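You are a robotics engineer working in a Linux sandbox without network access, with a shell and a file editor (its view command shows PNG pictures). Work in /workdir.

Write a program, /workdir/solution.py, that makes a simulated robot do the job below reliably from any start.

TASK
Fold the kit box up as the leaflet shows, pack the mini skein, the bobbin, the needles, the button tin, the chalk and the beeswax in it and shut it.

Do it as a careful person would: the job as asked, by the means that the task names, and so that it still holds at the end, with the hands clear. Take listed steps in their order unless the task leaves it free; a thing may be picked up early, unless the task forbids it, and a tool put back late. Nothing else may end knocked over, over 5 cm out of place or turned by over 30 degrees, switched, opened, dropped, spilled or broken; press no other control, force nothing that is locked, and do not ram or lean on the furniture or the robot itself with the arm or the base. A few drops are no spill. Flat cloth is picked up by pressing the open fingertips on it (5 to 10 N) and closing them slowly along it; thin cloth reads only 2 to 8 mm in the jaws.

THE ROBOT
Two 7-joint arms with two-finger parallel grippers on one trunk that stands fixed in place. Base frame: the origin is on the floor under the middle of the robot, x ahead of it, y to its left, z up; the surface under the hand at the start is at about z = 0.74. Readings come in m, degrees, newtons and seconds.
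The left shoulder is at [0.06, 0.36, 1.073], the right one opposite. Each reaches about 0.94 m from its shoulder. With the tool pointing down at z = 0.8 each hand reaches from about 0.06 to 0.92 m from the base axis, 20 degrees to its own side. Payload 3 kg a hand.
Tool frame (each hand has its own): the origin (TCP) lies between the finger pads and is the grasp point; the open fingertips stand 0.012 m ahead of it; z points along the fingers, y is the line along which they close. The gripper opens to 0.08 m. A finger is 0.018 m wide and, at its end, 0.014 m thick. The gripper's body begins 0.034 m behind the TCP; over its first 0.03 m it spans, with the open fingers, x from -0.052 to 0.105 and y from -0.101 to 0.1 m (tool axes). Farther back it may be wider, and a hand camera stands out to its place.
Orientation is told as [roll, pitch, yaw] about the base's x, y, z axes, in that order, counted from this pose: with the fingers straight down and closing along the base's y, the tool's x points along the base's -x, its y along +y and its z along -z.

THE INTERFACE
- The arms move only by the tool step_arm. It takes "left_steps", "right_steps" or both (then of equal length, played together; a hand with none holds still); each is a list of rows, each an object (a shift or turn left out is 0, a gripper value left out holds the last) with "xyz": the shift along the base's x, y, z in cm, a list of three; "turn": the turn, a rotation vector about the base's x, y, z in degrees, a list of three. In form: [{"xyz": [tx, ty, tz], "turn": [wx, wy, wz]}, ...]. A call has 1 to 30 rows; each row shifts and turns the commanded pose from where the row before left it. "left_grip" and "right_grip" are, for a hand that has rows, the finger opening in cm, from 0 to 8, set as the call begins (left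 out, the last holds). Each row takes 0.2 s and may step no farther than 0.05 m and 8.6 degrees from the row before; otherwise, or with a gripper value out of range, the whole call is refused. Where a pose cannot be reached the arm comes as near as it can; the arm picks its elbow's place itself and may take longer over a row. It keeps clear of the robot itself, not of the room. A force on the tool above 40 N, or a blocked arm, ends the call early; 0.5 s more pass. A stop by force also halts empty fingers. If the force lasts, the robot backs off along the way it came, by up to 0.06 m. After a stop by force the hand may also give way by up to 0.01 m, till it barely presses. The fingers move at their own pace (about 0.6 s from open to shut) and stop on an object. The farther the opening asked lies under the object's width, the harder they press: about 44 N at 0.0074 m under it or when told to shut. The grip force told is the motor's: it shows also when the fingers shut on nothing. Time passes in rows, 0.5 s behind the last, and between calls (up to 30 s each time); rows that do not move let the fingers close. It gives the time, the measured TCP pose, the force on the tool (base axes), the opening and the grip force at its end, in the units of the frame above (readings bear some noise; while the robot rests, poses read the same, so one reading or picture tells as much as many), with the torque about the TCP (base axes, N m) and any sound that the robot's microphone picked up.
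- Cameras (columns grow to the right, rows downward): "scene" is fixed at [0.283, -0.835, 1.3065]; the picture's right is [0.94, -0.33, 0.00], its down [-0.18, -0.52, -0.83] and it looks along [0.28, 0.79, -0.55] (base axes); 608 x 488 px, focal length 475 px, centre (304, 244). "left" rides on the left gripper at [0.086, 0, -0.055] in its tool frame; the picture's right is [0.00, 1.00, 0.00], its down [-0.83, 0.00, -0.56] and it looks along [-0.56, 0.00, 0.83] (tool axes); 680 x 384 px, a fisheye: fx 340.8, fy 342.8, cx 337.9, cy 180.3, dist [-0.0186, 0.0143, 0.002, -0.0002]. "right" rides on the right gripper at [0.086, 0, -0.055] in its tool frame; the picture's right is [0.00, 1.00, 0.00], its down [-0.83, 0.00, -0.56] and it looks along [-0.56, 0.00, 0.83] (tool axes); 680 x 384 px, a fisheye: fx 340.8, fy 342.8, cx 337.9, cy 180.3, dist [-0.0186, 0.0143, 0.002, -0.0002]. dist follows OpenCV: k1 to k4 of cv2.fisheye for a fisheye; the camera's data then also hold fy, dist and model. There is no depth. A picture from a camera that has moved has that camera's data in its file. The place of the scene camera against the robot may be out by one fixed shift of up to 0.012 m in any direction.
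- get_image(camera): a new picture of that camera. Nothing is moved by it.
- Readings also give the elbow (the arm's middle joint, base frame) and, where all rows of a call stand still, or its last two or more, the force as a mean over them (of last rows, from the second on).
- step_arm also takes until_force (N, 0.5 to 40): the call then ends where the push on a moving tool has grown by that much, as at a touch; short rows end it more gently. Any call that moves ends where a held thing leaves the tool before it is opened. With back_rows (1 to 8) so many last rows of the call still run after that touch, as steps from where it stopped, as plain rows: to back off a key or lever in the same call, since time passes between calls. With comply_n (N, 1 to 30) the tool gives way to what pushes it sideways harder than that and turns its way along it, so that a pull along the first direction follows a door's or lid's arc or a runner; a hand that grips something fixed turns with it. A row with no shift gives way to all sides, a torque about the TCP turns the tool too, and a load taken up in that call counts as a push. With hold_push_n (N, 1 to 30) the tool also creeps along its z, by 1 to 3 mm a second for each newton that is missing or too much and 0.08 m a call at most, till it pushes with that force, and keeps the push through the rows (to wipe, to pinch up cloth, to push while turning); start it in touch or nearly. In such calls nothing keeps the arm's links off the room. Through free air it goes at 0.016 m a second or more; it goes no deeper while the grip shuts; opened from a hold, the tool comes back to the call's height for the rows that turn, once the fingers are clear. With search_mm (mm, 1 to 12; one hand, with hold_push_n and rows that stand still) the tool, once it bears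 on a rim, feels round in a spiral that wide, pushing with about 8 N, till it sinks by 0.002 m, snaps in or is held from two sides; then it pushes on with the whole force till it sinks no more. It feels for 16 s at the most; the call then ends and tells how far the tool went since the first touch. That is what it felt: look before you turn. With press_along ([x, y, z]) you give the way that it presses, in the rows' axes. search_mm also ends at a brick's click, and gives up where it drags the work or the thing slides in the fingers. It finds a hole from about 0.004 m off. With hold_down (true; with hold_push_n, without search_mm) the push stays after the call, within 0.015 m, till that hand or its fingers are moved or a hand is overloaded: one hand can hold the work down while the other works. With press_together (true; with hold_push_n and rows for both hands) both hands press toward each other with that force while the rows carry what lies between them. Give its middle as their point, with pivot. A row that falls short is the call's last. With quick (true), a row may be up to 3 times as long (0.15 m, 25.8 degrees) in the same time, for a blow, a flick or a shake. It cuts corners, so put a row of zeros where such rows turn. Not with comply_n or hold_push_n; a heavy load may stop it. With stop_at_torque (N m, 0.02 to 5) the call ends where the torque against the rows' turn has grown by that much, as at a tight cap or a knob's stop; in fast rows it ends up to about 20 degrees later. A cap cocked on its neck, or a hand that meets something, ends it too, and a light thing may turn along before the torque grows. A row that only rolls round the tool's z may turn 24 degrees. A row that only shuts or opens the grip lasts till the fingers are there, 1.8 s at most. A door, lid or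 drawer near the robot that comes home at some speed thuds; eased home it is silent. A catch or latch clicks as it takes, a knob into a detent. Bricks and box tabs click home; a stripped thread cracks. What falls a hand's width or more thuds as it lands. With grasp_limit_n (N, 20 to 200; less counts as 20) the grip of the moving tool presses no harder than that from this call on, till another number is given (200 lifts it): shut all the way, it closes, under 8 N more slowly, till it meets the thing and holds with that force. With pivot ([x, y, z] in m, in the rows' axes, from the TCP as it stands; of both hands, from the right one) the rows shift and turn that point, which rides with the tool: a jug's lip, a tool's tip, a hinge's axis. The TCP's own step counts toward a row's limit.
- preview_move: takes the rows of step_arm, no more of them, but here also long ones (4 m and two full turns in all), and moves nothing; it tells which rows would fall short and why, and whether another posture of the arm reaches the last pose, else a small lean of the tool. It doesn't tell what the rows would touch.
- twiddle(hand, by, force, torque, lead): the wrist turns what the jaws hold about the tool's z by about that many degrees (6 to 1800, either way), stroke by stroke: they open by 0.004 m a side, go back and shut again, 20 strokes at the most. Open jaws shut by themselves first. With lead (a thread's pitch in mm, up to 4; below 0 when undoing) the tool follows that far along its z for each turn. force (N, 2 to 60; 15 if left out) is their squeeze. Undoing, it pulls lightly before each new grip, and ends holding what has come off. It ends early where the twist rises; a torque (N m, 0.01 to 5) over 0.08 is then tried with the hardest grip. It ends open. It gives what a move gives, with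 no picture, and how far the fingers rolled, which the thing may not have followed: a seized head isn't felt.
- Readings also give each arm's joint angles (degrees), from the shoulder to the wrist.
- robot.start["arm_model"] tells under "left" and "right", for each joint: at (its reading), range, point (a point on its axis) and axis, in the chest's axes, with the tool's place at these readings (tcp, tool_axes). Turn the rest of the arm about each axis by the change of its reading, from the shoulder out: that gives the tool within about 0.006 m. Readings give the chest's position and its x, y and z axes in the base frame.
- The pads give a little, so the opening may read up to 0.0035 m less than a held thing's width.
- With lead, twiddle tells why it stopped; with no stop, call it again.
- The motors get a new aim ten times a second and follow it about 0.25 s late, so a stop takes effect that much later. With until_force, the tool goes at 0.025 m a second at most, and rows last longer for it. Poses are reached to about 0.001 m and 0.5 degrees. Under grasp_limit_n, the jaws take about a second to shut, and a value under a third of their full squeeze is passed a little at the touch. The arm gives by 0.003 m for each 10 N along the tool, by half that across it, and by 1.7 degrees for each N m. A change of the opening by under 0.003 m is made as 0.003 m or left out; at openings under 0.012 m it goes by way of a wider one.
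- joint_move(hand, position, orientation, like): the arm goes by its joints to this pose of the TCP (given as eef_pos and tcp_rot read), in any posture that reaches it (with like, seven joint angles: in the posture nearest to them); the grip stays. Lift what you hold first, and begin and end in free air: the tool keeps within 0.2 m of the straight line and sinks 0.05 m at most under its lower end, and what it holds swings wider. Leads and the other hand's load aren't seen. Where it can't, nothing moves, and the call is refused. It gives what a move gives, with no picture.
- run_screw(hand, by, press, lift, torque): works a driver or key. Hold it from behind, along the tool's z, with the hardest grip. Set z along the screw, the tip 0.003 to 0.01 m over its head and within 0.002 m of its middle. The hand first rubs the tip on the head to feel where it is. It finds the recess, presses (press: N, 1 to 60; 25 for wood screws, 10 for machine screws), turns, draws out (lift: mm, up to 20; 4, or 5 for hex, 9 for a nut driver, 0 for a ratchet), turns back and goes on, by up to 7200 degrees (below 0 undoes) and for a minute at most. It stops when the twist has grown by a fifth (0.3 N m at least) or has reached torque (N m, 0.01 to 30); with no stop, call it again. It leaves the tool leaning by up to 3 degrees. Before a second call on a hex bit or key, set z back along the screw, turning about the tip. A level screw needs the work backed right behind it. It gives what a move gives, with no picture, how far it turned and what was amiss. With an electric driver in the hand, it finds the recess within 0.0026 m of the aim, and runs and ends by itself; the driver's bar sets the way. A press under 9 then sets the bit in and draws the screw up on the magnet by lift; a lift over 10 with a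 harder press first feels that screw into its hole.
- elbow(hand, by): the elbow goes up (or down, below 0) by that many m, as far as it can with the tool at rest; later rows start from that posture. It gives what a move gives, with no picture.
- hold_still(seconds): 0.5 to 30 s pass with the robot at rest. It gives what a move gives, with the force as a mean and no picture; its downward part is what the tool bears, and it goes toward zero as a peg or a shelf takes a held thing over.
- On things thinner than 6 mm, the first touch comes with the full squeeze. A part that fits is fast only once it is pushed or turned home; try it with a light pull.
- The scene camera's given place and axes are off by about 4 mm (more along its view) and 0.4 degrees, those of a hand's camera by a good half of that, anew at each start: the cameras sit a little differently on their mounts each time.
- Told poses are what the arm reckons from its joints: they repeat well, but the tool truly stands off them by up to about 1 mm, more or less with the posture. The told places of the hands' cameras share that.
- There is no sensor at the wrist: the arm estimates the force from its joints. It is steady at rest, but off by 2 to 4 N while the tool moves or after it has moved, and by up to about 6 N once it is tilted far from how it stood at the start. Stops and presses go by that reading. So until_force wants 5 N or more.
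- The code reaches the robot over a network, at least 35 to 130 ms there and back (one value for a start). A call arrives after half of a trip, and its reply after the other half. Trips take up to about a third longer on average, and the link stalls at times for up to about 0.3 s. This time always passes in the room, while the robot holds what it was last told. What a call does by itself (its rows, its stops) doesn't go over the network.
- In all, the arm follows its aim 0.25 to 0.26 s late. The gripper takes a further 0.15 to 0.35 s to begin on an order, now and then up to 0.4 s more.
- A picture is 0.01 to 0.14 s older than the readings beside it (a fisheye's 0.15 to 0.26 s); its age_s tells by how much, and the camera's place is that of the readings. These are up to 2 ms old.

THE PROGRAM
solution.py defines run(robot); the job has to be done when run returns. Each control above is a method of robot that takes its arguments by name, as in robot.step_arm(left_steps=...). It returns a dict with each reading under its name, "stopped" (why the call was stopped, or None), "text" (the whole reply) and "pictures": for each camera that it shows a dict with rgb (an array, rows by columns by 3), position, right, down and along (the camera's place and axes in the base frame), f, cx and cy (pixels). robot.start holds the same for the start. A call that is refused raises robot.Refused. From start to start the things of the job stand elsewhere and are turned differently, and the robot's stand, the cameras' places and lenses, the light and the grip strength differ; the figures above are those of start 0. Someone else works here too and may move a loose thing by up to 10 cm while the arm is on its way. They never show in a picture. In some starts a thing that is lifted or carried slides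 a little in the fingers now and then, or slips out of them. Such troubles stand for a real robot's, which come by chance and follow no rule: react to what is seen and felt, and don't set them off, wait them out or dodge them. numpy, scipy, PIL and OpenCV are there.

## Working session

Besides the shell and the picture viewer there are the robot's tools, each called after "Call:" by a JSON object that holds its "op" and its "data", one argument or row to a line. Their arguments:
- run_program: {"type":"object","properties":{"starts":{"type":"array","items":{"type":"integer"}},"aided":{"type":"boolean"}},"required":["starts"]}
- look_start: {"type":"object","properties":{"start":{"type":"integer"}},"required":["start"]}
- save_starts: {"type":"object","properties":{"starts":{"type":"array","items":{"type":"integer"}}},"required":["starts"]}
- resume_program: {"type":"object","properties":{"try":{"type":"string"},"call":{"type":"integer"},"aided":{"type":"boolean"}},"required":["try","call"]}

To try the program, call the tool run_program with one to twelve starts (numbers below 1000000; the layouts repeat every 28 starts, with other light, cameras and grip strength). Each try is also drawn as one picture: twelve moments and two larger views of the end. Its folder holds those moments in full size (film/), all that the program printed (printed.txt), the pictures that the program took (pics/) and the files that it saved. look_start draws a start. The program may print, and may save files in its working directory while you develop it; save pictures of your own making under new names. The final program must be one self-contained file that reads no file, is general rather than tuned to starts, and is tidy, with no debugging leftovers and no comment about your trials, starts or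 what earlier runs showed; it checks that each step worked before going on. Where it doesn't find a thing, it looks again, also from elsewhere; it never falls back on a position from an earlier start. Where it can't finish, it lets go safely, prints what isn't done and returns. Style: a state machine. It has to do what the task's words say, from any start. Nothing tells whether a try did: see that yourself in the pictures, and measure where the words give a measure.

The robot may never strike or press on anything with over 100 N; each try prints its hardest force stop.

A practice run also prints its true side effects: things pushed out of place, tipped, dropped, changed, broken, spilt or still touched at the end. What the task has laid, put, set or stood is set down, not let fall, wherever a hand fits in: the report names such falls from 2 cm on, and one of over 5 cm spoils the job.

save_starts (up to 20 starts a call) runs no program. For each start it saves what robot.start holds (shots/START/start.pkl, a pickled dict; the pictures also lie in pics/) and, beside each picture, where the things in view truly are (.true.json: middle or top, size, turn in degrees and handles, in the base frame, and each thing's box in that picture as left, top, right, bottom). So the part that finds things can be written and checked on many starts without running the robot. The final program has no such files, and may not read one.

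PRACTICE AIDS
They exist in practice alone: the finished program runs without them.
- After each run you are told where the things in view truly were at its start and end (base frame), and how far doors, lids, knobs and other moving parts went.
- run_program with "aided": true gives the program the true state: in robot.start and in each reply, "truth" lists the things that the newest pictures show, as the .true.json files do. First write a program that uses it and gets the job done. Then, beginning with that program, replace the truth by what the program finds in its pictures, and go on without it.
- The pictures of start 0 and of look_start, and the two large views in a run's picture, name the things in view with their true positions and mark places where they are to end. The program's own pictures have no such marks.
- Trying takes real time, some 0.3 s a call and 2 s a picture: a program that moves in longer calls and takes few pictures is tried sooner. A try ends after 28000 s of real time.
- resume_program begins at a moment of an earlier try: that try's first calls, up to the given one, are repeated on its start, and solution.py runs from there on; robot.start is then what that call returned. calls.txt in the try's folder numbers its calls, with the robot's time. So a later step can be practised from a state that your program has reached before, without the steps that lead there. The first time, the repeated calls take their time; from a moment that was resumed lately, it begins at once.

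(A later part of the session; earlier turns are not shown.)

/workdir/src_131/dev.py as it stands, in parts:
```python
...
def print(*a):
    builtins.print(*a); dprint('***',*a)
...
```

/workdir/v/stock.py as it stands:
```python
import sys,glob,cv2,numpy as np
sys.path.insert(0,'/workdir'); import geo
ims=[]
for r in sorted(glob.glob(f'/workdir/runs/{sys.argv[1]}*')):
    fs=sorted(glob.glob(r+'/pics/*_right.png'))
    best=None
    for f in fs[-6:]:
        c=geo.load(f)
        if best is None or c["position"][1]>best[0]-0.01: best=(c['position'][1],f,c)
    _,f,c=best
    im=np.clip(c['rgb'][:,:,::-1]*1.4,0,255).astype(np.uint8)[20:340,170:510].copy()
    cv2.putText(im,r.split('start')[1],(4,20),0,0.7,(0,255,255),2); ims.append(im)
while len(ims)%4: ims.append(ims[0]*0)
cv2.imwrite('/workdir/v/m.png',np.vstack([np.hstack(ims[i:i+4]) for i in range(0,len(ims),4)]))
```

Call:
{"op": "run_program", "data": {
  "starts": [244,245,246,247,248,249,250,251]
}}

```text
start 244: the program ran to its end; ended at 781 s after 391 calls; force stops 0; side effects: none; picture: runs/133_start244/film.png
truly, at the start (base frame, m): kit box middle [0.415, -0.021, 0.741], turned -172.0 degrees; mini skein middle [0.332, 0.289, 0.75], turned -69.0 degrees; kit box inside top [0.415, -0.023, 0.743], turned -172.0 degrees; bobbin middle [0.385, 0.375, 0.75], turned 47.0 degrees; needles middle [0.476, 0.441, 0.748], turned 114.0 degrees; button tin middle [0.569, 0.345, 0.749], turned 179.0 degrees; chalk middle [0.451, 0.277, 0.748], turned -157.0 degrees; beeswax middle [0.638, 0.348, 0.748], turned -105.0 degrees; kit box leaflet middle [0.742, -0.041, 0.873], turned -80.0 degrees; kit box left side middle [0.542, -0.003, 0.741], turned to 0.0 degrees (shut 90.0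, open 0.0); kit box left front ear middle [0.523, 0.128, 0.741], turned to -0.0 degrees (shut 90.0, open 0.0); kit box left back ear middle [0.56, -0.135, 0.741], turned to 0.0 degrees (shut 90.0, open 0.0); kit box front wall middle [0.396, 0.111, 0.741], turned to -0.0 degrees (shut 90.0, open 0.0); kit box back wall middle [0.433, -0.153, 0.741], turned to -0.0 degrees (shut 90.0, open 0.0); kit box wall top middle [0.392, 0.141, 0.741], turned to -0.0 degrees (shut 90.0, open 0.0); kit box inner wall middle [0.388, 0.17, 0.741], turned to 0.0 degrees (shut 90.0, open 0.0)
truly, at the end (base frame, m): kit box wall top middle [0.407, -0.003, 0.795], turned to 82.9 degrees (shut 90.0, open 0.0); kit box front wall middle [0.407, 0.0, 0.768], turned to 89.5 degrees (shut 90.0, open 0.0); kit box inner wall middle [0.407, -0.007, 0.769], turned to 96.3 degrees (shut 90.0, open 0.0); kit box lid middle [0.406, -0.114, 0.792], turned to 93.7 degrees (shut 90.0, open 0.0); kit box left side middle [0.507, -0.108, 0.768], turned to 89.9 degrees (shut 90.0, open 0.0); kit box right lid wing middle [0.31, -0.109, 0.771], turned to 94.5 degrees (shut 90.0, open 0.0); kit box right side middle [0.304, -0.105, 0.768], turned to 89.6 degrees (shut 90.0, open 0.0); kit box back wall middle [0.404, -0.214, 0.768], turned to 87.7 degrees (shut 90.0, open 0.0); kit box leaflet middle [0.742, -0.041, 0.873], turned -80.0 degrees; headboard middle [0.545, -0.837, 0.802], turned -90.0 degrees; drilled block middle [0.395, -0.835, 0.752], turned -90.0 degrees
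truly, parts that move: kit box left side turns from 90 (shut) to 0 (open) degrees: 0 at the start, 0 to 147.3 on the way, 89.9 at the end; kit box left front ear turns from 90 (shut) to 0 (open) degrees: -0 at the start, -27.2 to 157.3 on the way, 89.6 at the end; kit box left back ear turns from 90 (shut) to 0 (open) degrees: 0 at the start, -27.6 to 157.8 on the way, 89.5 at the end; kit box front wall turns from 90 (shut) to 0 (open) degrees: -0 at the start, -0 to 90.9 on the way, 89.5 at the end; kit box back wall turns from 90 (shut) to 0 (open) degrees: -0 at the start, -0.8 to 90.5 on the way, 87.7 at the end; kit box wall top turns from 90 (shut) to 0 (open) degrees: -0 at the start, -0 to 97.5 on the way, 82.9 at the end; kit box inner wall turns from 90 (shut) to 0 (open) degrees: 0 at the start, 0 to 109 on the way, 96.3 at the end; kit box right back ear turns from 90 (shut) to 0 (open) degrees: 0 at the start, -24.5 to 157.7 on the way, 89.5 at the end
The box is folded, packed and shut.

start 245: the program ran to its end; ended at 810 s after 436 calls; force stops 2, the hardest at 40 N; side effects: none; picture: runs/133_start245/film.png
truly, at the start (base frame, m): kit box middle [0.527, -0.071, 0.741], turned 149.0 degrees; mini skein middle [0.645, 0.201, 0.75], turned -42.0 degrees; kit box inside top [0.526, -0.073, 0.743], turned 149.0 degrees; bobbin middle [0.55, 0.224, 0.75], turned -114.0 degrees; needles middle [0.623, 0.387, 0.748], turned -151.0 degrees; button tin middle [0.38, 0.26, 0.749], turned -7.0 degrees; chalk middle [0.448, 0.303, 0.748], turned -175.0 degrees; beeswax middle [0.475, 0.233, 0.748], turned -13.0 degrees; kit box right side middle [0.417, -0.005, 0.741], turned to 0.0 degrees (shut 90.0, open 0.0); kit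 box right back ear middle [0.349, -0.119, 0.741], turned to 0.0 degrees (shut 90.0, open 0.0); kit box back wall middle [0.458, -0.185, 0.741], turned to -0.0 degrees (shut 90.0, open 0.0); kit box right front ear middle [0.486, 0.108, 0.741], turned to -0.0 degrees (shut 90.0, open 0.0); kit box right lid wing middle [0.289, -0.237, 0.741], turned to 0.0 degrees (shut 90.0, open 0.0); kit box front wall middle [0.596, 0.043, 0.741], turned to -0.0 degrees (shut 90.0, open 0.0); kit box lid middle [0.391, -0.295, 0.741], turned to 0.0 degrees (shut 90.0, open 0.0); kit box wall top middle [0.611, 0.068, 0.741], turned to -0.0 degrees (shut 90.0, open 0.0)
truly, at the end (base frame, m): kit box wall top middle [0.499, -0.007, 0.795], turned to 84.8 degrees (shut 90.0, open 0.0); kit box front wall middle [0.5, -0.004, 0.768], turned to 89.5 degrees (shut 90.0, open 0.0); kit box inner wall middle [0.499, -0.011, 0.769], turned to 94.4 degrees (shut 90.0, open 0.0); kit box lid flap middle [0.499, -0.016, 0.768], turned to 86.4 degrees (shut 90.0, open 0.0); kit box lid middle [0.498, -0.118, 0.793], turned to 93.4 degrees (shut 90.0, open 0.0); kit box right side middle [0.396, -0.11, 0.768], turned to 89.7 degrees (shut 90.0, open 0.0); kit box left side middle [0.6, -0.112, 0.768], turned to 89.6 degrees (shut 90.0, open 0.0); kit box back wall middle [0.497, -0.219, 0.768], turned to 87.7 degrees (shut 90.0, open 0.0); kit box leaflet middle [0.876, -0.016, 0.873], turned -99.0 degrees; drilled block middle [0.495, -0.835, 0.752], turned -90.0 degrees; headboard middle [0.645, -0.837, 0.802], turned -90.0 degrees
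truly, parts that move: kit box right side turns from 90 (shut) to 0 (open) degrees: 0 at the start, 0 to 145.8 on the way, 89.7 at the end; kit box right back ear turns from 90 (shut) to 0 (open) degrees: 0 at the start, -23.1 to 155.8 on the way, 89.5 at the end; kit box back wall turns from 90 (shut) to 0 (open) degrees: -0 at the start, -0.7 to 90.5 on the way, 87.7 at the end; kit box right front ear turns from 90 (shut) to 0 (open) degrees: -0 at the start, -22.7 to 161.2 on the way, 89.6 at the end; kit box right lid wing turns from 90 (shut) to 0 (open) degrees: 0 at the start, 0 to 164 on the way, 95.4 at the end; kit box front wall turns from 90 (shut) to 0 (open) degrees: -0 at the start, -0 to 91 on the way, 89.5 at the end; kit box lid turns from 90 (shut) to 0 (open) degrees: 0 at the start, 0 to 93.4 on the way, 93.4 at the end; kit box wall top turns from 90 (shut) to 0 (open) degrees: -0 at the start, -0 to 97.3 on the way, 84.8 at the end
Setback while trying to lay the flat box where the hands can work on it: stopped in row 8 (right hand): the force on the tool passed its limit at 40 N (the readings are from after the stop); the commanded pose is now the measured one
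Setback while trying to lay the flat box where the hands can work on it: stopped in row 19 (right hand): the force on the tool passed its limit at 40 N (the readings are from after the stop); the commanded pose is now the measured one
The box is folded, packed and shut.

start 246: the program ran to its end; ended at 775 s after 413 calls; force stops 0; side effects: none; picture: runs/133_start246/film.png
truly, at the start (base frame, m): kit box middle [0.589, -0.073, 0.741], turned 150.0 degrees; mini skein middle [0.679, 0.216, 0.75], turned 99.0 degrees; kit box inside top [0.588, -0.074, 0.743], turned 150.0 degrees; bobbin middle [0.534, 0.284, 0.75], turned -110.0 degrees; needles middle [0.718, 0.306, 0.748], turned 50.0 degrees; button tin middle [0.438, 0.313, 0.749], turned 103.0 degrees; chalk middle [0.492, 0.182, 0.748], turned 56.0 degrees; beeswax middle [0.638, 0.378, 0.748], turned -61.0 degrees; kit box right side middle [0.478, -0.009, 0.741], turned to 0.0 degrees (shut 90.0, open 0.0); kit box right back ear middle [0.413, -0.125, 0.741], turned to 0.0 degrees (shut 90.0, open 0.0); kit box back wall middle [0.524, -0.189, 0.741], turned to -0.0 degrees (shut 90.0, open 0.0); kit box right front ear middle [0.543, 0.106, 0.741], turned to -0.0 degrees (shut 90.0, open 0.0); kit box front wall middle [0.655, 0.043, 0.741], turned to -0.0 degrees (shut 90.0, open 0.0); kit box right lid wing middle [0.356, -0.245, 0.741], turned to 0.0 degrees (shut 90.0, open 0.0); kit box left side middle [0.701, -0.136, 0.741], turned to 0.0 degrees (shut 90.0, open 0.0); kit box wall top middle [0.67, 0.069, 0.741], turned to -0.0 degrees (shut 90.0, open 0.0)
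truly, at the end (base frame, m): kit box wall top middle [0.517, 0.0, 0.795], turned to 85.5 degrees (shut 90.0, open 0.0); kit box front wall middle [0.517, 0.003, 0.768], turned to 89.5 degrees (shut 90.0, open 0.0); kit box inner wall middle [0.517, -0.004, 0.769], turned to 93.7 degrees (shut 90.0, open 0.0); kit box lid middle [0.517, -0.111, 0.792], turned to 93.8 degrees (shut 90.0, open 0.0); kit box right lid wing middle [0.423, -0.108, 0.771], turned to 96.1 degrees (shut 90.0, open 0.0); kit box right side middle [0.416, -0.104, 0.768], turned to 89.7 degrees (shut 90.0, open 0.0); kit box left side middle [0.619, -0.103, 0.768], turned to 90.0 degrees (shut 90.0, open 0.0); kit box back wall middle [0.518, -0.211, 0.768], turned to 87.8 degrees (shut 90.0, open 0.0); kit box leaflet middle [0.936, 0.02, 0.873], turned -90.0 degrees
truly, parts that move: kit box right side turns from 90 (shut) to 0 (open) degrees: 0 at the start, 0 to 148.8 on the way, 89.7 at the end; kit box right back ear turns from 90 (shut) to 0 (open) degrees: 0 at the start, -31.4 to 162.1 on the way, 89.7 at the end; kit box back wall turns from 90 (shut) to 0 (open) degrees: -0 at the start, -0.5 to 90.5 on the way, 87.8 at the end; kit box right front ear turns from 90 (shut) to 0 (open) degrees: -0 at the start, -30.9 to 157.3 on the way, 89.6 at the end; kit box front wall turns from 90 (shut) to 0 (open) degrees: -0 at the start, -0 to 90.9 on the way, 89.5 at the end; kit box right lid wing turns from 90 (shut) to 0 (open) degrees: 0 at the start, 0 to 164 on the way, 96.1 at the end; kit box left side turns from 90 (shut) to 0 (open) degrees: 0 at the start, 0 to 148.5 on the way, 90 at the end; kit box wall top turns from 90 (shut) to 0 (open) degrees: -0 at the start, -0 to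 97.9 on the way, 85.5 at the end
Setback while trying to pack the things: the thing is not squarely in the jaws
The box is folded, packed and shut.

start 247: the program ran to its end; ended at 780 s after 405 calls; force stops 1, the hardest at 40 N; side effects: none; picture: runs/133_start247/film.png
truly, at the start (base frame, m): kit box middle [0.535, -0.03, 0.741], turned 167.0 degrees; mini skein middle [0.723, 0.301, 0.75], turned -145.0 degrees; kit box inside top [0.534, -0.032, 0.743], turned 167.0 degrees; bobbin middle [0.551, 0.267, 0.75], turned -128.0 degrees; needles middle [0.802, 0.283, 0.748], turned 24.0 degrees; button tin middle [0.433, 0.227, 0.749], turned 158.0 degrees; chalk middle [0.69, 0.204, 0.748], turned -132.0 degrees; beeswax middle [0.612, 0.264, 0.748], turned -93.0 degrees; kit box back wall middle [0.506, -0.16, 0.741], turned to -0.0 degrees (shut 90.0, open 0.0); kit box left back ear middle [0.631, -0.187, 0.741], turned to 0.0 degrees (shut 90.0, open 0.0); kit box right back ear middle [0.381, -0.132, 0.741], turned to 0.0 degrees (shut 90.0, open 0.0); kit box left side middle [0.66, -0.058, 0.741], turned to 0.0 degrees (shut 90.0, open 0.0); kit box right side middle [0.41, -0.002, 0.741], turned to 0.0 degrees (shut 90.0, open 0.0); kit box lid middle [0.478, -0.285, 0.741], turned to 0.0 degrees (shut 90.0, open 0.0); kit box right front ear middle [0.439, 0.127, 0.741], turned to -0.0 degrees (shut 90.0, open 0.0); kit box front wall middle [0.564, 0.1, 0.741], turned to -0.0 degrees (shut 90.0, open 0.0)
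truly, at the end (base frame, m): kit box wall top middle [0.519, -0.019, 0.795], turned to 84.7 degrees (shut 90.0, open 0.0); kit box front wall middle [0.519, -0.016, 0.768], turned to 89.5 degrees (shut 90.0, open 0.0); kit box inner wall middle [0.519, -0.023, 0.769], turned to 94.5 degrees (shut 90.0, open 0.0); kit box lid flap middle [0.519, -0.027, 0.768], turned to 86.3 degrees (shut 90.0, open 0.0); kit box lid middle [0.519, -0.129, 0.792], turned to 93.5 degrees (shut 90.0, open 0.0); kit box right lid wing middle [0.424, -0.126, 0.771], turned to 96.3 degrees (shut 90.0, open 0.0); kit box right side middle [0.417, -0.122, 0.768], turned to 89.6 degrees (shut 90.0, open 0.0); kit box left side middle [0.621, -0.122, 0.768], turned to 89.7 degrees (shut 90.0, open 0.0); kit box back wall middle [0.519, -0.23, 0.768], turned to 87.7 degrees (shut 90.0, open 0.0); kit box leaflet middle [0.881, -0.107, 0.873], turned -82.0 degrees
truly, parts that move: kit box back wall turns from 90 (shut) to 0 (open) degrees: -0 at the start, -0.4 to 90.5 on the way, 87.7 at the end; kit box left back ear turns from 90 (shut) to 0 (open) degrees: 0 at the start, -27.8 to 157.9 on the way, 89.5 at the end; kit box right back ear turns from 90 (shut) to 0 (open) degrees: 0 at the start, -27.9 to 156.5 on the way, 89.5 at the end; kit box left side turns from 90 (shut) to 0 (open) degrees: 0 at the start, 0 to 147.8 on the way, 89.7 at the end; kit box right side turns from 90 (shut) to 0 (open) degrees: 0 at the start, 0 to 147.4 on the way, 89.6 at the end; kit box lid turns from 90 (shut) to 0 (open) degrees: 0 at the start, -0.1 to 93.5 on the way, 93.5 at the end; kit box right front ear turns from 90 (shut) to 0 (open) degrees: -0 at the start, -27.6 to 162.7 on the way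, 89.6 at the end; kit box front wall turns from 90 (shut) to 0 (open) degrees: -0 at the start, -0 to 91.1 on the way, 89.5 at the end
Setback while trying to fold the side walls up: stopped in row 21 (left hand): the force on the tool passed its limit at 40 N (the readings are from after the stop); the commanded pose is now the measured one
The box is folded, packed and shut.

start 248: the program ran to its end; ended at 789 s after 422 calls; force stops 2, the hardest at 40 N; side effects: none; picture: runs/133_start248/film.png
truly, at the start (base frame, m): kit box middle [0.449, 0.038, 0.741], turned -177.0 degrees; mini skein middle [0.5, 0.329, 0.75], turned -112.0 degrees; kit box inside top [0.449, 0.036, 0.743], turned -177.0 degrees; bobbin middle [0.285, 0.255, 0.75], turned -25.0 degrees; needles middle [0.49, 0.413, 0.748], turned -105.0 degrees; button tin middle [0.362, 0.356, 0.749], turned -148.0 degrees; chalk middle [0.639, 0.312, 0.748], turned 98.0 degrees; beeswax middle [0.472, 0.505, 0.748], turned -56.0 degrees; kit box leaflet middle [0.773, 0.033, 0.873], turned -89.0 degrees; kit box left side middle [0.577, 0.044, 0.741], turned to 0.0 degrees (shut 90.0, open 0.0); kit box left back ear middle [0.584, -0.088, 0.741], turned to 0.0 degrees (shut 90.0, open 0.0); kit box left front ear middle [0.571, 0.177, 0.741], turned to -0.0 degrees (shut 90.0, open 0.0); kit box back wall middle [0.456, -0.095, 0.741], turned to -0.0 degrees (shut 90.0, open 0.0); kit box front wall middle [0.443, 0.171, 0.741], turned to -0.0 degrees (shut 90.0, open 0.0); kit box wall top middle [0.441, 0.201, 0.741], turned to -0.0 degrees (shut 90.0, open 0.0); kit box left lid wing middle [0.58, -0.221, 0.741], turned to 0.0 degrees (shut 90.0, open 0.0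)
truly, at the end (base frame, m): kit box wall top middle [0.472, -0.001, 0.795], turned to 87.0 degrees (shut 90.0, open 0.0); kit box front wall middle [0.472, 0.002, 0.768], turned to 89.5 degrees (shut 90.0, open 0.0); kit box inner wall middle [0.472, -0.005, 0.769], turned to 92.2 degrees (shut 90.0, open 0.0); kit box lid middle [0.471, -0.112, 0.791], turned to 94.1 degrees (shut 90.0, open 0.0); kit box right lid wing middle [0.376, -0.108, 0.77], turned to 96.0 degrees (shut 90.0, open 0.0); kit box left side middle [0.572, -0.106, 0.768], turned to 89.6 degrees (shut 90.0, open 0.0); kit box right side middle [0.369, -0.104, 0.768], turned to 89.7 degrees (shut 90.0, open 0.0); kit box back wall middle [0.47, -0.212, 0.768], turned to 87.8 degrees (shut 90.0, open 0.0); kit box leaflet middle [0.773, 0.033, 0.873], turned -89.0 degrees; drilled block middle [0.395, -0.835, 0.752], turned -90.0 degrees
truly, parts that move: kit box left side turns from 90 (shut) to 0 (open) degrees: 0 at the start, 0 to 148.1 on the way, 89.6 at the end; kit box left back ear turns from 90 (shut) to 0 (open) degrees: 0 at the start, -28.2 to 158.8 on the way, 89.5 at the end; kit box left front ear turns from 90 (shut) to 0 (open) degrees: -0 at the start, -27.8 to 159.7 on the way, 89.6 at the end; kit box back wall turns from 90 (shut) to 0 (open) degrees: -0 at the start, -0.3 to 90.5 on the way, 87.8 at the end; kit box front wall turns from 90 (shut) to 0 (open) degrees: -0 at the start, -0.1 to 90.7 on the way, 89.5 at the end; kit box wall top turns from 90 (shut) to 0 (open) degrees: -0 at the start, -0.1 to 98.2 on the way, 87 at the end; kit box left lid wing turns from 90 (shut) to 0 (open) degrees: 0 at the start, -0.1 to 164.3 on the way, 95.7 at the end; kit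 box inner wall turns from 90 (shut) to 0 (open) degrees: 0 at the start, 0 to 108.1 on the way, 92.2 at the end
Setback while trying to lay the flat box where the hands can work on it: stopped in row 16 (left hand): the force on the tool passed its limit at 40 N (the readings are from after the stop); the commanded pose is now the measured one
Setback while trying to lay the flat box where the hands can work on it: stopped in row 19 (left hand): the force on the tool passed its limit at 40 N (the readings are from after the stop); the commanded pose is now the measured one
The box is folded, packed and shut.

start 249: the program ran to its end; ended at 756 s after 388 calls; force stops 0; side effects: none; picture: runs/133_start249/film.png
truly, at the start (base frame, m): kit box middle [0.549, -0.07, 0.741], turned 165.0 degrees; mini skein middle [0.564, 0.227, 0.75], turned -119.0 degrees; kit box inside top [0.548, -0.071, 0.743], turned 165.0 degrees; bobbin middle [0.676, 0.189, 0.75], turned 175.0 degrees; needles middle [0.423, 0.205, 0.748], turned -175.0 degrees; button tin middle [0.493, 0.368, 0.749], turned 17.0 degrees; chalk middle [0.569, 0.376, 0.748], turned 39.0 degrees; beeswax middle [0.478, 0.201, 0.748], turned 122.0 degrees; kit box right side middle [0.425, -0.037, 0.741], turned to 0.0 degrees (shut 90.0, open 0.0); kit box right back ear middle [0.391, -0.165, 0.741], turned to 0.0 degrees (shut 90.0, open 0.0); kit box right front ear middle [0.459, 0.091, 0.741], turned to -0.0 degrees (shut 90.0, open 0.0); kit box back wall middle [0.515, -0.198, 0.741], turned to -0.0 degrees (shut 90.0, open 0.0); kit box front wall middle [0.583, 0.059, 0.741], turned to -0.0 degrees (shut 90.0, open 0.0); kit box wall top middle [0.591, 0.088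, 0.741], turned to -0.0 degrees (shut 90.0, open 0.0); kit box inner wall middle [0.598, 0.117, 0.741], turned to 0.0 degrees (shut 90.0, open 0.0); kit box right lid wing middle [0.367, -0.295, 0.741], turned to 0.0 degrees (shut 90.0, open 0.0)
truly, at the end (base frame, m): kit box wall top middle [0.519, -0.004, 0.795], turned to 86.5 degrees (shut 90.0, open 0.0); kit box front wall middle [0.519, -0.001, 0.768], turned to 89.5 degrees (shut 90.0, open 0.0); kit box inner wall middle [0.518, -0.008, 0.769], turned to 92.7 degrees (shut 90.0, open 0.0); kit box lid flap middle [0.518, -0.013, 0.768], turned to 86.4 degrees (shut 90.0, open 0.0); kit box lid middle [0.518, -0.115, 0.792], turned to 93.4 degrees (shut 90.0, open 0.0); kit box right lid wing middle [0.423, -0.111, 0.771], turned to 96.0 degrees (shut 90.0, open 0.0); kit box right side middle [0.416, -0.107, 0.768], turned to 89.6 degrees (shut 90.0, open 0.0); kit box left side middle [0.619, -0.109, 0.768], turned to 89.7 degrees (shut 90.0, open 0.0); kit box back wall middle [0.517, -0.216, 0.768], turned to 87.7 degrees (shut 90.0, open 0.0); kit box leaflet middle [0.936, 0.003, 0.873], turned -88.0 degrees
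truly, parts that move: kit box right side turns from 90 (shut) to 0 (open) degrees: 0 at the start, 0 to 147 on the way, 89.6 at the end; kit box right back ear turns from 90 (shut) to 0 (open) degrees: 0 at the start, -26.3 to 156.9 on the way, 89.5 at the end; kit box right front ear turns from 90 (shut) to 0 (open) degrees: -0 at the start, -25.9 to 160.2 on the way, 89.6 at the end; kit box back wall turns from 90 (shut) to 0 (open) degrees: -0 at the start, -0.7 to 90.5 on the way, 87.7 at the end; kit box front wall turns from 90 (shut) to 0 (open) degrees: -0 at the start, -0 to 90.8 on the way, 89.5 at the end; kit box wall top turns from 90 (shut) to 0 (open) degrees: -0 at the start, -0 to 98.1 on the way, 86.5 at the end; kit box inner wall turns from 90 (shut) to 0 (open) degrees: 0 at the start, 0 to 108.4 on the way, 92.7 at the end; kit box right lid wing turns from 90 (shut) to 0 (open) degrees: 0 at the start, 0 to 162.9 on the way, 96 at the end
The box is folded, packed and shut.

start 250: the program ran to its end; ended at 796 s after 398 calls; force stops 0; side effects: none; picture: runs/133_start250/film.png
truly, at the start (base frame, m): kit box middle [0.454, -0.079, 0.741], turned -168.0 degrees; mini skein middle [0.541, 0.215, 0.75], turned -102.0 degrees; kit box inside top [0.455, -0.08, 0.743], turned -168.0 degrees; bobbin middle [0.437, 0.364, 0.75], turned 9.0 degrees; needles middle [0.336, 0.238, 0.748], turned 169.0 degrees; button tin middle [0.334, 0.327, 0.749], turned 171.0 degrees; chalk middle [0.527, 0.308, 0.748], turned 89.0 degrees; beeswax middle [0.67, 0.344, 0.748], turned 146.0 degrees; kit box front wall middle [0.426, 0.052, 0.741], turned to -0.0 degrees (shut 90.0, open 0.0); kit box right side middle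 [0.329, -0.106, 0.741], turned to 0.0 degrees (shut 90.0, open 0.0); kit box wall top middle [0.419, 0.081, 0.741], turned to -0.0 degrees (shut 90.0, open 0.0); kit box right front ear middle [0.301, 0.023, 0.741], turned to -0.0 degrees (shut 90.0, open 0.0); kit box inner wall middle [0.413, 0.109, 0.741], turned to 0.0 degrees (shut 90.0, open 0.0); kit box left side middle [0.579, -0.051, 0.741], turned to 0.0 degrees (shut 90.0, open 0.0); kit box back wall middle [0.483, -0.209, 0.741], turned to -0.0 degrees (shut 90.0, open 0.0); kit box left front ear middle [0.551, 0.078, 0.741], turned to -0.0 degrees (shut 90.0, open 0.0)
truly, at the end (base frame, m): kit box wall top middle [0.46, -0.006, 0.795], turned to 85.8 degrees (shut 90.0, open 0.0); kit box front wall middle [0.46, -0.003, 0.768], turned to 89.5 degrees (shut 90.0, open 0.0); kit box inner wall middle [0.46, -0.01, 0.769], turned to 93.4 degrees (shut 90.0, open 0.0); kit box lid middle [0.459, -0.117, 0.792], turned to 93.8 degrees (shut 90.0, open 0.0); kit box right lid wing middle [0.364, -0.113, 0.771], turned to 95.3 degrees (shut 90.0, open 0.0); kit box left side middle [0.561, -0.11, 0.768], turned to 89.8 degrees (shut 90.0, open 0.0); kit box right side middle [0.358, -0.109, 0.768], turned to 89.7 degrees (shut 90.0, open 0.0); kit box back wall middle [0.459, -0.217, 0.768], turned to 87.8 degrees (shut 90.0, open 0.0); kit box leaflet middle [0.767, 0.072, 0.873], turned -85.0 degrees; drilled block middle [0.395, -0.835, 0.752], turned -90.0 degrees
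truly, parts that move: kit box front wall turns from 90 (shut) to 0 (open) degrees: -0 at the start, -0 to 90.8 on the way, 89.5 at the end; kit box right side turns from 90 (shut) to 0 (open) degrees: 0 at the start, 0 to 147.4 on the way, 89.7 at the end; kit box wall top turns from 90 (shut) to 0 (open) degrees: -0 at the start, -0 to 98.2 on the way, 85.8 at the end; kit box right front ear turns from 90 (shut) to 0 (open) degrees: -0 at the start, -27.7 to 160.7 on the way, 89.6 at the end; kit box inner wall turns from 90 (shut) to 0 (open) degrees: 0 at the start, 0 to 108.9 on the way, 93.4 at the end; kit box left side turns from 90 (shut) to 0 (open) degrees: 0 at the start, 0 to 147.4 on the way, 89.8 at the end; kit box back wall turns from 90 (shut) to 0 (open) degrees: -0 at the start, -0.8 to 90.5 on the way, 87.8 at the end; kit box left front ear turns from 90 (shut) to 0 (open) degrees: -0 at the start, -27.4 to 159.1 on the way, 89.6 at the end
The box is folded, packed and shut.

start 251: the program ran to its end; ended at 777 s after 415 calls; force stops 0; side effects: none; picture: runs/133_start251/film.png
truly, at the start (base frame, m): kit box middle [0.506, -0.125, 0.741], turned 167.0 degrees; mini skein middle [0.549, 0.172, 0.75], turned 115.0 degrees; kit box inside top [0.506, -0.127, 0.743], turned 167.0 degrees; bobbin middle [0.393, 0.387, 0.75], turned -99.0 degrees; needles middle [0.541, 0.363, 0.748], turned -139.0 degrees; button tin middle [0.346, 0.453, 0.749], turned -157.0 degrees; chalk middle [0.381, 0.273, 0.748], turned 135.0 degrees; beeswax middle [0.399, 0.169, 0.748], turned 170.0 degrees; kit box front wall middle [0.537, 0.005, 0.741], turned to -0.0 degrees (shut 90.0, open 0.0); kit box wall top middle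 [0.544, 0.034, 0.741], turned to -0.0 degrees (shut 90.0, open 0.0); kit box inner wall middle [0.551, 0.062, 0.741], turned to 0.0 degrees (shut 90.0, open 0.0); kit box left front ear middle [0.661, -0.025, 0.741], turned to -0.0 degrees (shut 90.0, open 0.0); kit box leaflet middle [0.842, -0.021, 0.873], turned -92.0 degrees; kit box left side middle [0.631, -0.154, 0.741], turned to 0.0 degrees (shut 90.0, open 0.0); kit box right front ear middle [0.412, 0.033, 0.741], turned to -0.0 degrees (shut 90.0, open 0.0); kit box right side middle [0.382, -0.096, 0.741], turned to 0.0 degrees (shut 90.0, open 0.0)
truly, at the end (base frame, m): kit box middle [0.5, -0.106, 0.741], turned 180.0 degrees; kit box wall top middle [0.5, -0.002, 0.795], turned to 86.2 degrees (shut 90.0, open 0.0); kit box front wall middle [0.5, 0.001, 0.768], turned to 89.5 degrees (shut 90.0, open 0.0); kit box inner wall middle [0.5, -0.006, 0.769], turned to 93.0 degrees (shut 90.0, open 0.0); kit box lid middle [0.5, -0.113, 0.792], turned to 93.4 degrees (shut 90.0, open 0.0); kit box right lid wing middle [0.405, -0.109, 0.771], turned to 95.9 degrees (shut 90.0, open 0.0); kit box left side middle [0.602, -0.106, 0.768], turned to 89.8 degrees (shut 90.0, open 0.0); kit box right side middle [0.398, -0.106, 0.768], turned to 89.5 degrees (shut 90.0, open 0.0); kit box back wall middle [0.5, -0.213, 0.768], turned to 87.8 degrees (shut 90.0, open 0.0); kit box leaflet middle [0.842, -0.021, 0.873], turned -92.0 degrees
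truly, parts that move: kit box front wall turns from 90 (shut) to 0 (open) degrees: -0 at the start, -0 to 90.7 on the way, 89.5 at the end; kit box wall top turns from 90 (shut) to 0 (open) degrees: -0 at the start, -0 to 97.7 on the way, 86.2 at the end; kit box inner wall turns from 90 (shut) to 0 (open) degrees: 0 at the start, 0 to 107.4 on the way, 93 at the end; kit box left front ear turns from 90 (shut) to 0 (open) degrees: -0 at the start, -25.4 to 158.9 on the way, 89.6 at the end; kit box left side turns from 90 (shut) to 0 (open) degrees: 0 at the start, -0.2 to 146.7 on the way, 89.8 at the end; kit box right front ear turns from 90 (shut) to 0 (open) degrees: -0 at the start, -23.2 to 159.2 on the way, 89.6 at the end; kit box right side turns from 90 (shut) to 0 (open) degrees: 0 at the start, -0.1 to 146 on the way, 89.5 at the end; kit box right back ear turns from 90 (shut) to 0 (open) degrees: 0 at the start, -23.6 to 160.9 on the way, 90.9 at the end
Setback while trying to fold the side walls up: the edge slipped off the pad
Setback while trying to fold the side walls up: the edge slipped off the pad
The box is folded, packed and shut.
```

```bash
cd /workdir && python3 v/stock.py 132_start2 && cp v/m.png v/m132.png && python3 v/stock.py 133_start2 && cp v/m.png v/m133.png && ls -la solution.py && wc -l solution.py
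```

```text
-rw-r--r-- 1 agent agent 80585 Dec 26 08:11 solution.py
1787 solution.py
```

View /workdir/v/m132.png

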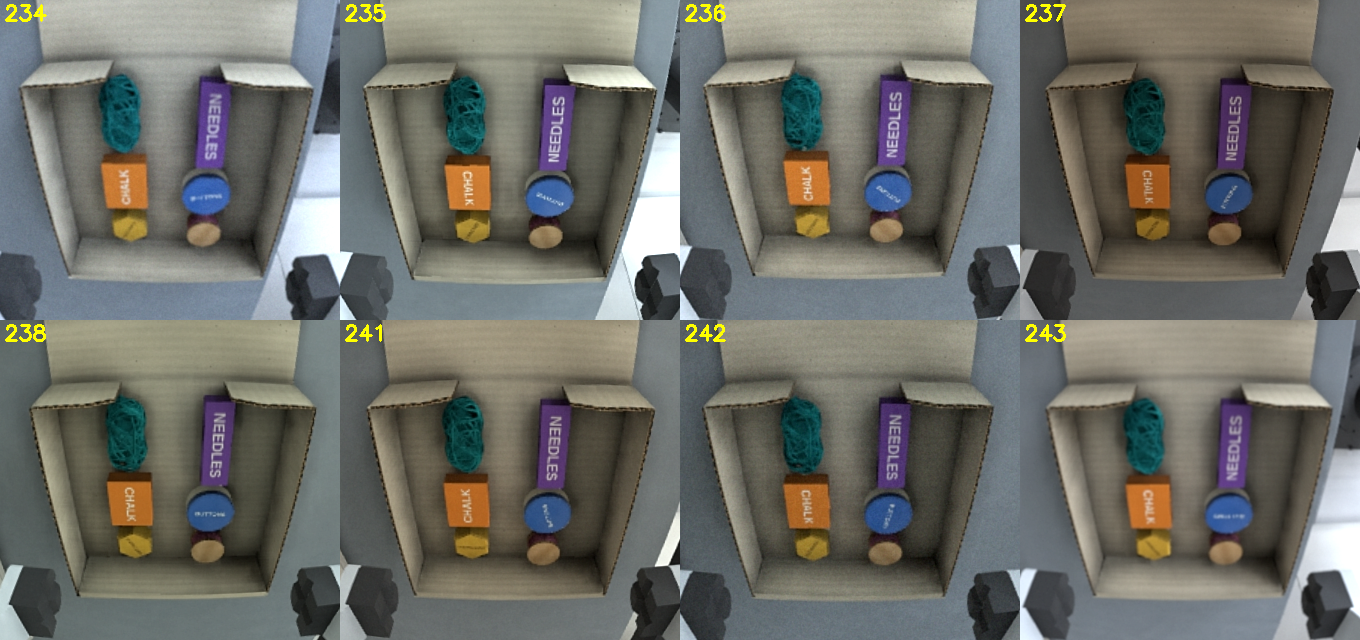

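View /workdir/v/m133.png

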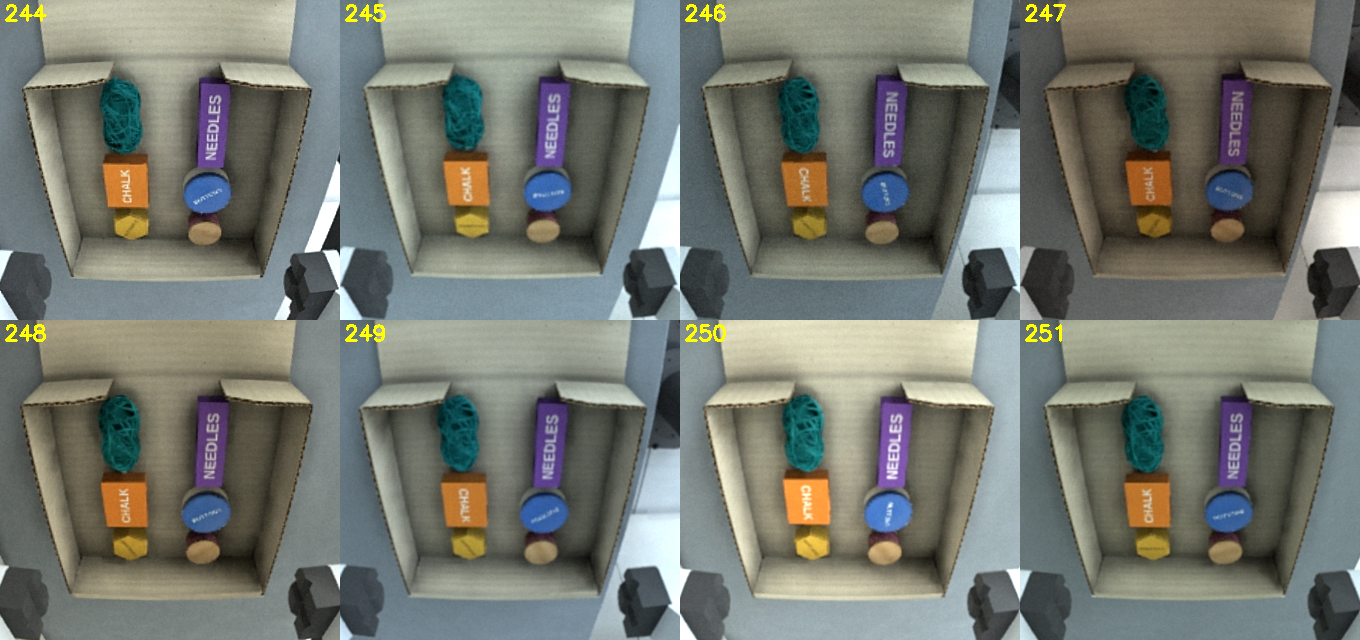

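```bash
cd /workdir && python3 -c "import ast;ast.parse(open('solution.py').read());print('parses')" && grep -nE "open\(|pickle|truth|imwrite|imread|\.save\(|np\.load|TODO|DEBUG|start [0-9]" solution.py; grep -nE "^(import|from) " solution.py; sed -n 1,30p solution.py; tail -60 solution.py
```

```text
parses
7:from typing import NamedTuple
9:import cv2
10:import numpy as np
11:from scipy.optimize import least_squares
12:from scipy.spatial.transform import Rotation
"""Fold the kit box up as the leaflet shows, pack the six things in it and shut it.

Work is planned in the box frame: the origin lies on the table under the middle of the box's
floor, u runs across the box away from the robot, v from the lid toward the front wall, z up.
A hand's pose is the point between its fingertips together with its rotation matrix.
"""
from typing import NamedTuple

import cv2
import numpy as np
from scipy.optimize import least_squares
from scipy.spatial.transform import Rotation

LEFT, RIGHT = "left", "right"
HANDS = (LEFT, RIGHT)
OTHER = {LEFT: RIGHT, RIGHT: LEFT}
OWN_SIDE = {LEFT: 1, RIGHT: -1}
NEAR, FAR = -1, 1
BACK, FRONT = -1, 1

TABLE_Z = 0.74
TIP = 0.012          # from the TCP to the fingertips
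FINGER = 0.009       # half a finger's width
FINGER_THICK = 0.014

# The blank, from crease to crease.
HALF_CARD = 0.0015
HALF_U, HALF_V = 0.1015, 0.1065
WALL = 0.053
EAR_V = 0.103
        awkward = not thing or grasp.hand_room < LEAST_ROOM or grasp.finger_room < 0 or self.attempts[name] > 3
        if not awkward:
            self.put_in(thing, grasp)
        elif not thing or eyes.in_tray(thing):
            self.packed.add(name)
        else:
            nudge = reach.nudge(thing)
            nudge_thing(self.arms, nudge)
            eyes.things[name], self.attempts[name] = nudge.thing, 0

    def put_in(self, thing, grasp):
        arms, eyes, kind = self.arms, self.eyes, KINDS[thing.name]
        pick(arms, grasp, kind.width)
        try:
            carry(arms, grasp, kind.slot[0])
            eyes.track_box([eyes.picture(RIGHT)])
            put(arms, kind.slot)
            self.packed.add(thing.name)
        except Setback:
            if holds_thing(arms):
                put_back(arms)
            raise
        finally:
            eyes.things[thing.name] = thing._replace(place=arms.tcp(LEFT)[0][:2], yaw=arms.frame.yaw + PUT_YAW)

    def take_stock(self):
        """Looks into the box, and over the table unless every thing shows where it was put."""
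        arms, eyes = self.arms, self.eyes
        eyes.find_box()
        arms.move({RIGHT: [at(0, -0.1, 0.2, across(RIGHT))] * 3})
        seen = {thing.name for hand in HANDS for thing in spot_things(eyes.picture(hand))
                if thing.misfit < HALF_HIDDEN and eyes.in_tray(thing)}
        go_home(arms, [RIGHT])
        if len(seen & self.packed) < len(KINDS):
            outside = {name for name, thing in eyes.search_things().items() if not eyes.in_tray(thing)}
            self.packed = (self.packed | seen) - outside

    def shut(self):
        angles = self.eyes.find_box(*SHUT)
        slope = angles["back wall"] + angles["lid"]
        if slope > 170 and angles["flap"] > 70:
            return None
        if slope < 15:
            stand_lid(self.arms)
            self.eyes.expect({"back wall": 28})
            return self.shut
        if slope < 58:
            sweep_lid_up(self.arms, slope, max(angles["lid"], 0))
        else:
            shove_lid_up(self.arms)
        self.eyes.expect(SPRUNG)
        tuck_flap(self.arms)
        self.eyes.expect(SHUT)
        press_lid_home(self.arms)
        return self.shut


def run(robot):
    job = Job(robot)
    job.run(job.survey)
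```

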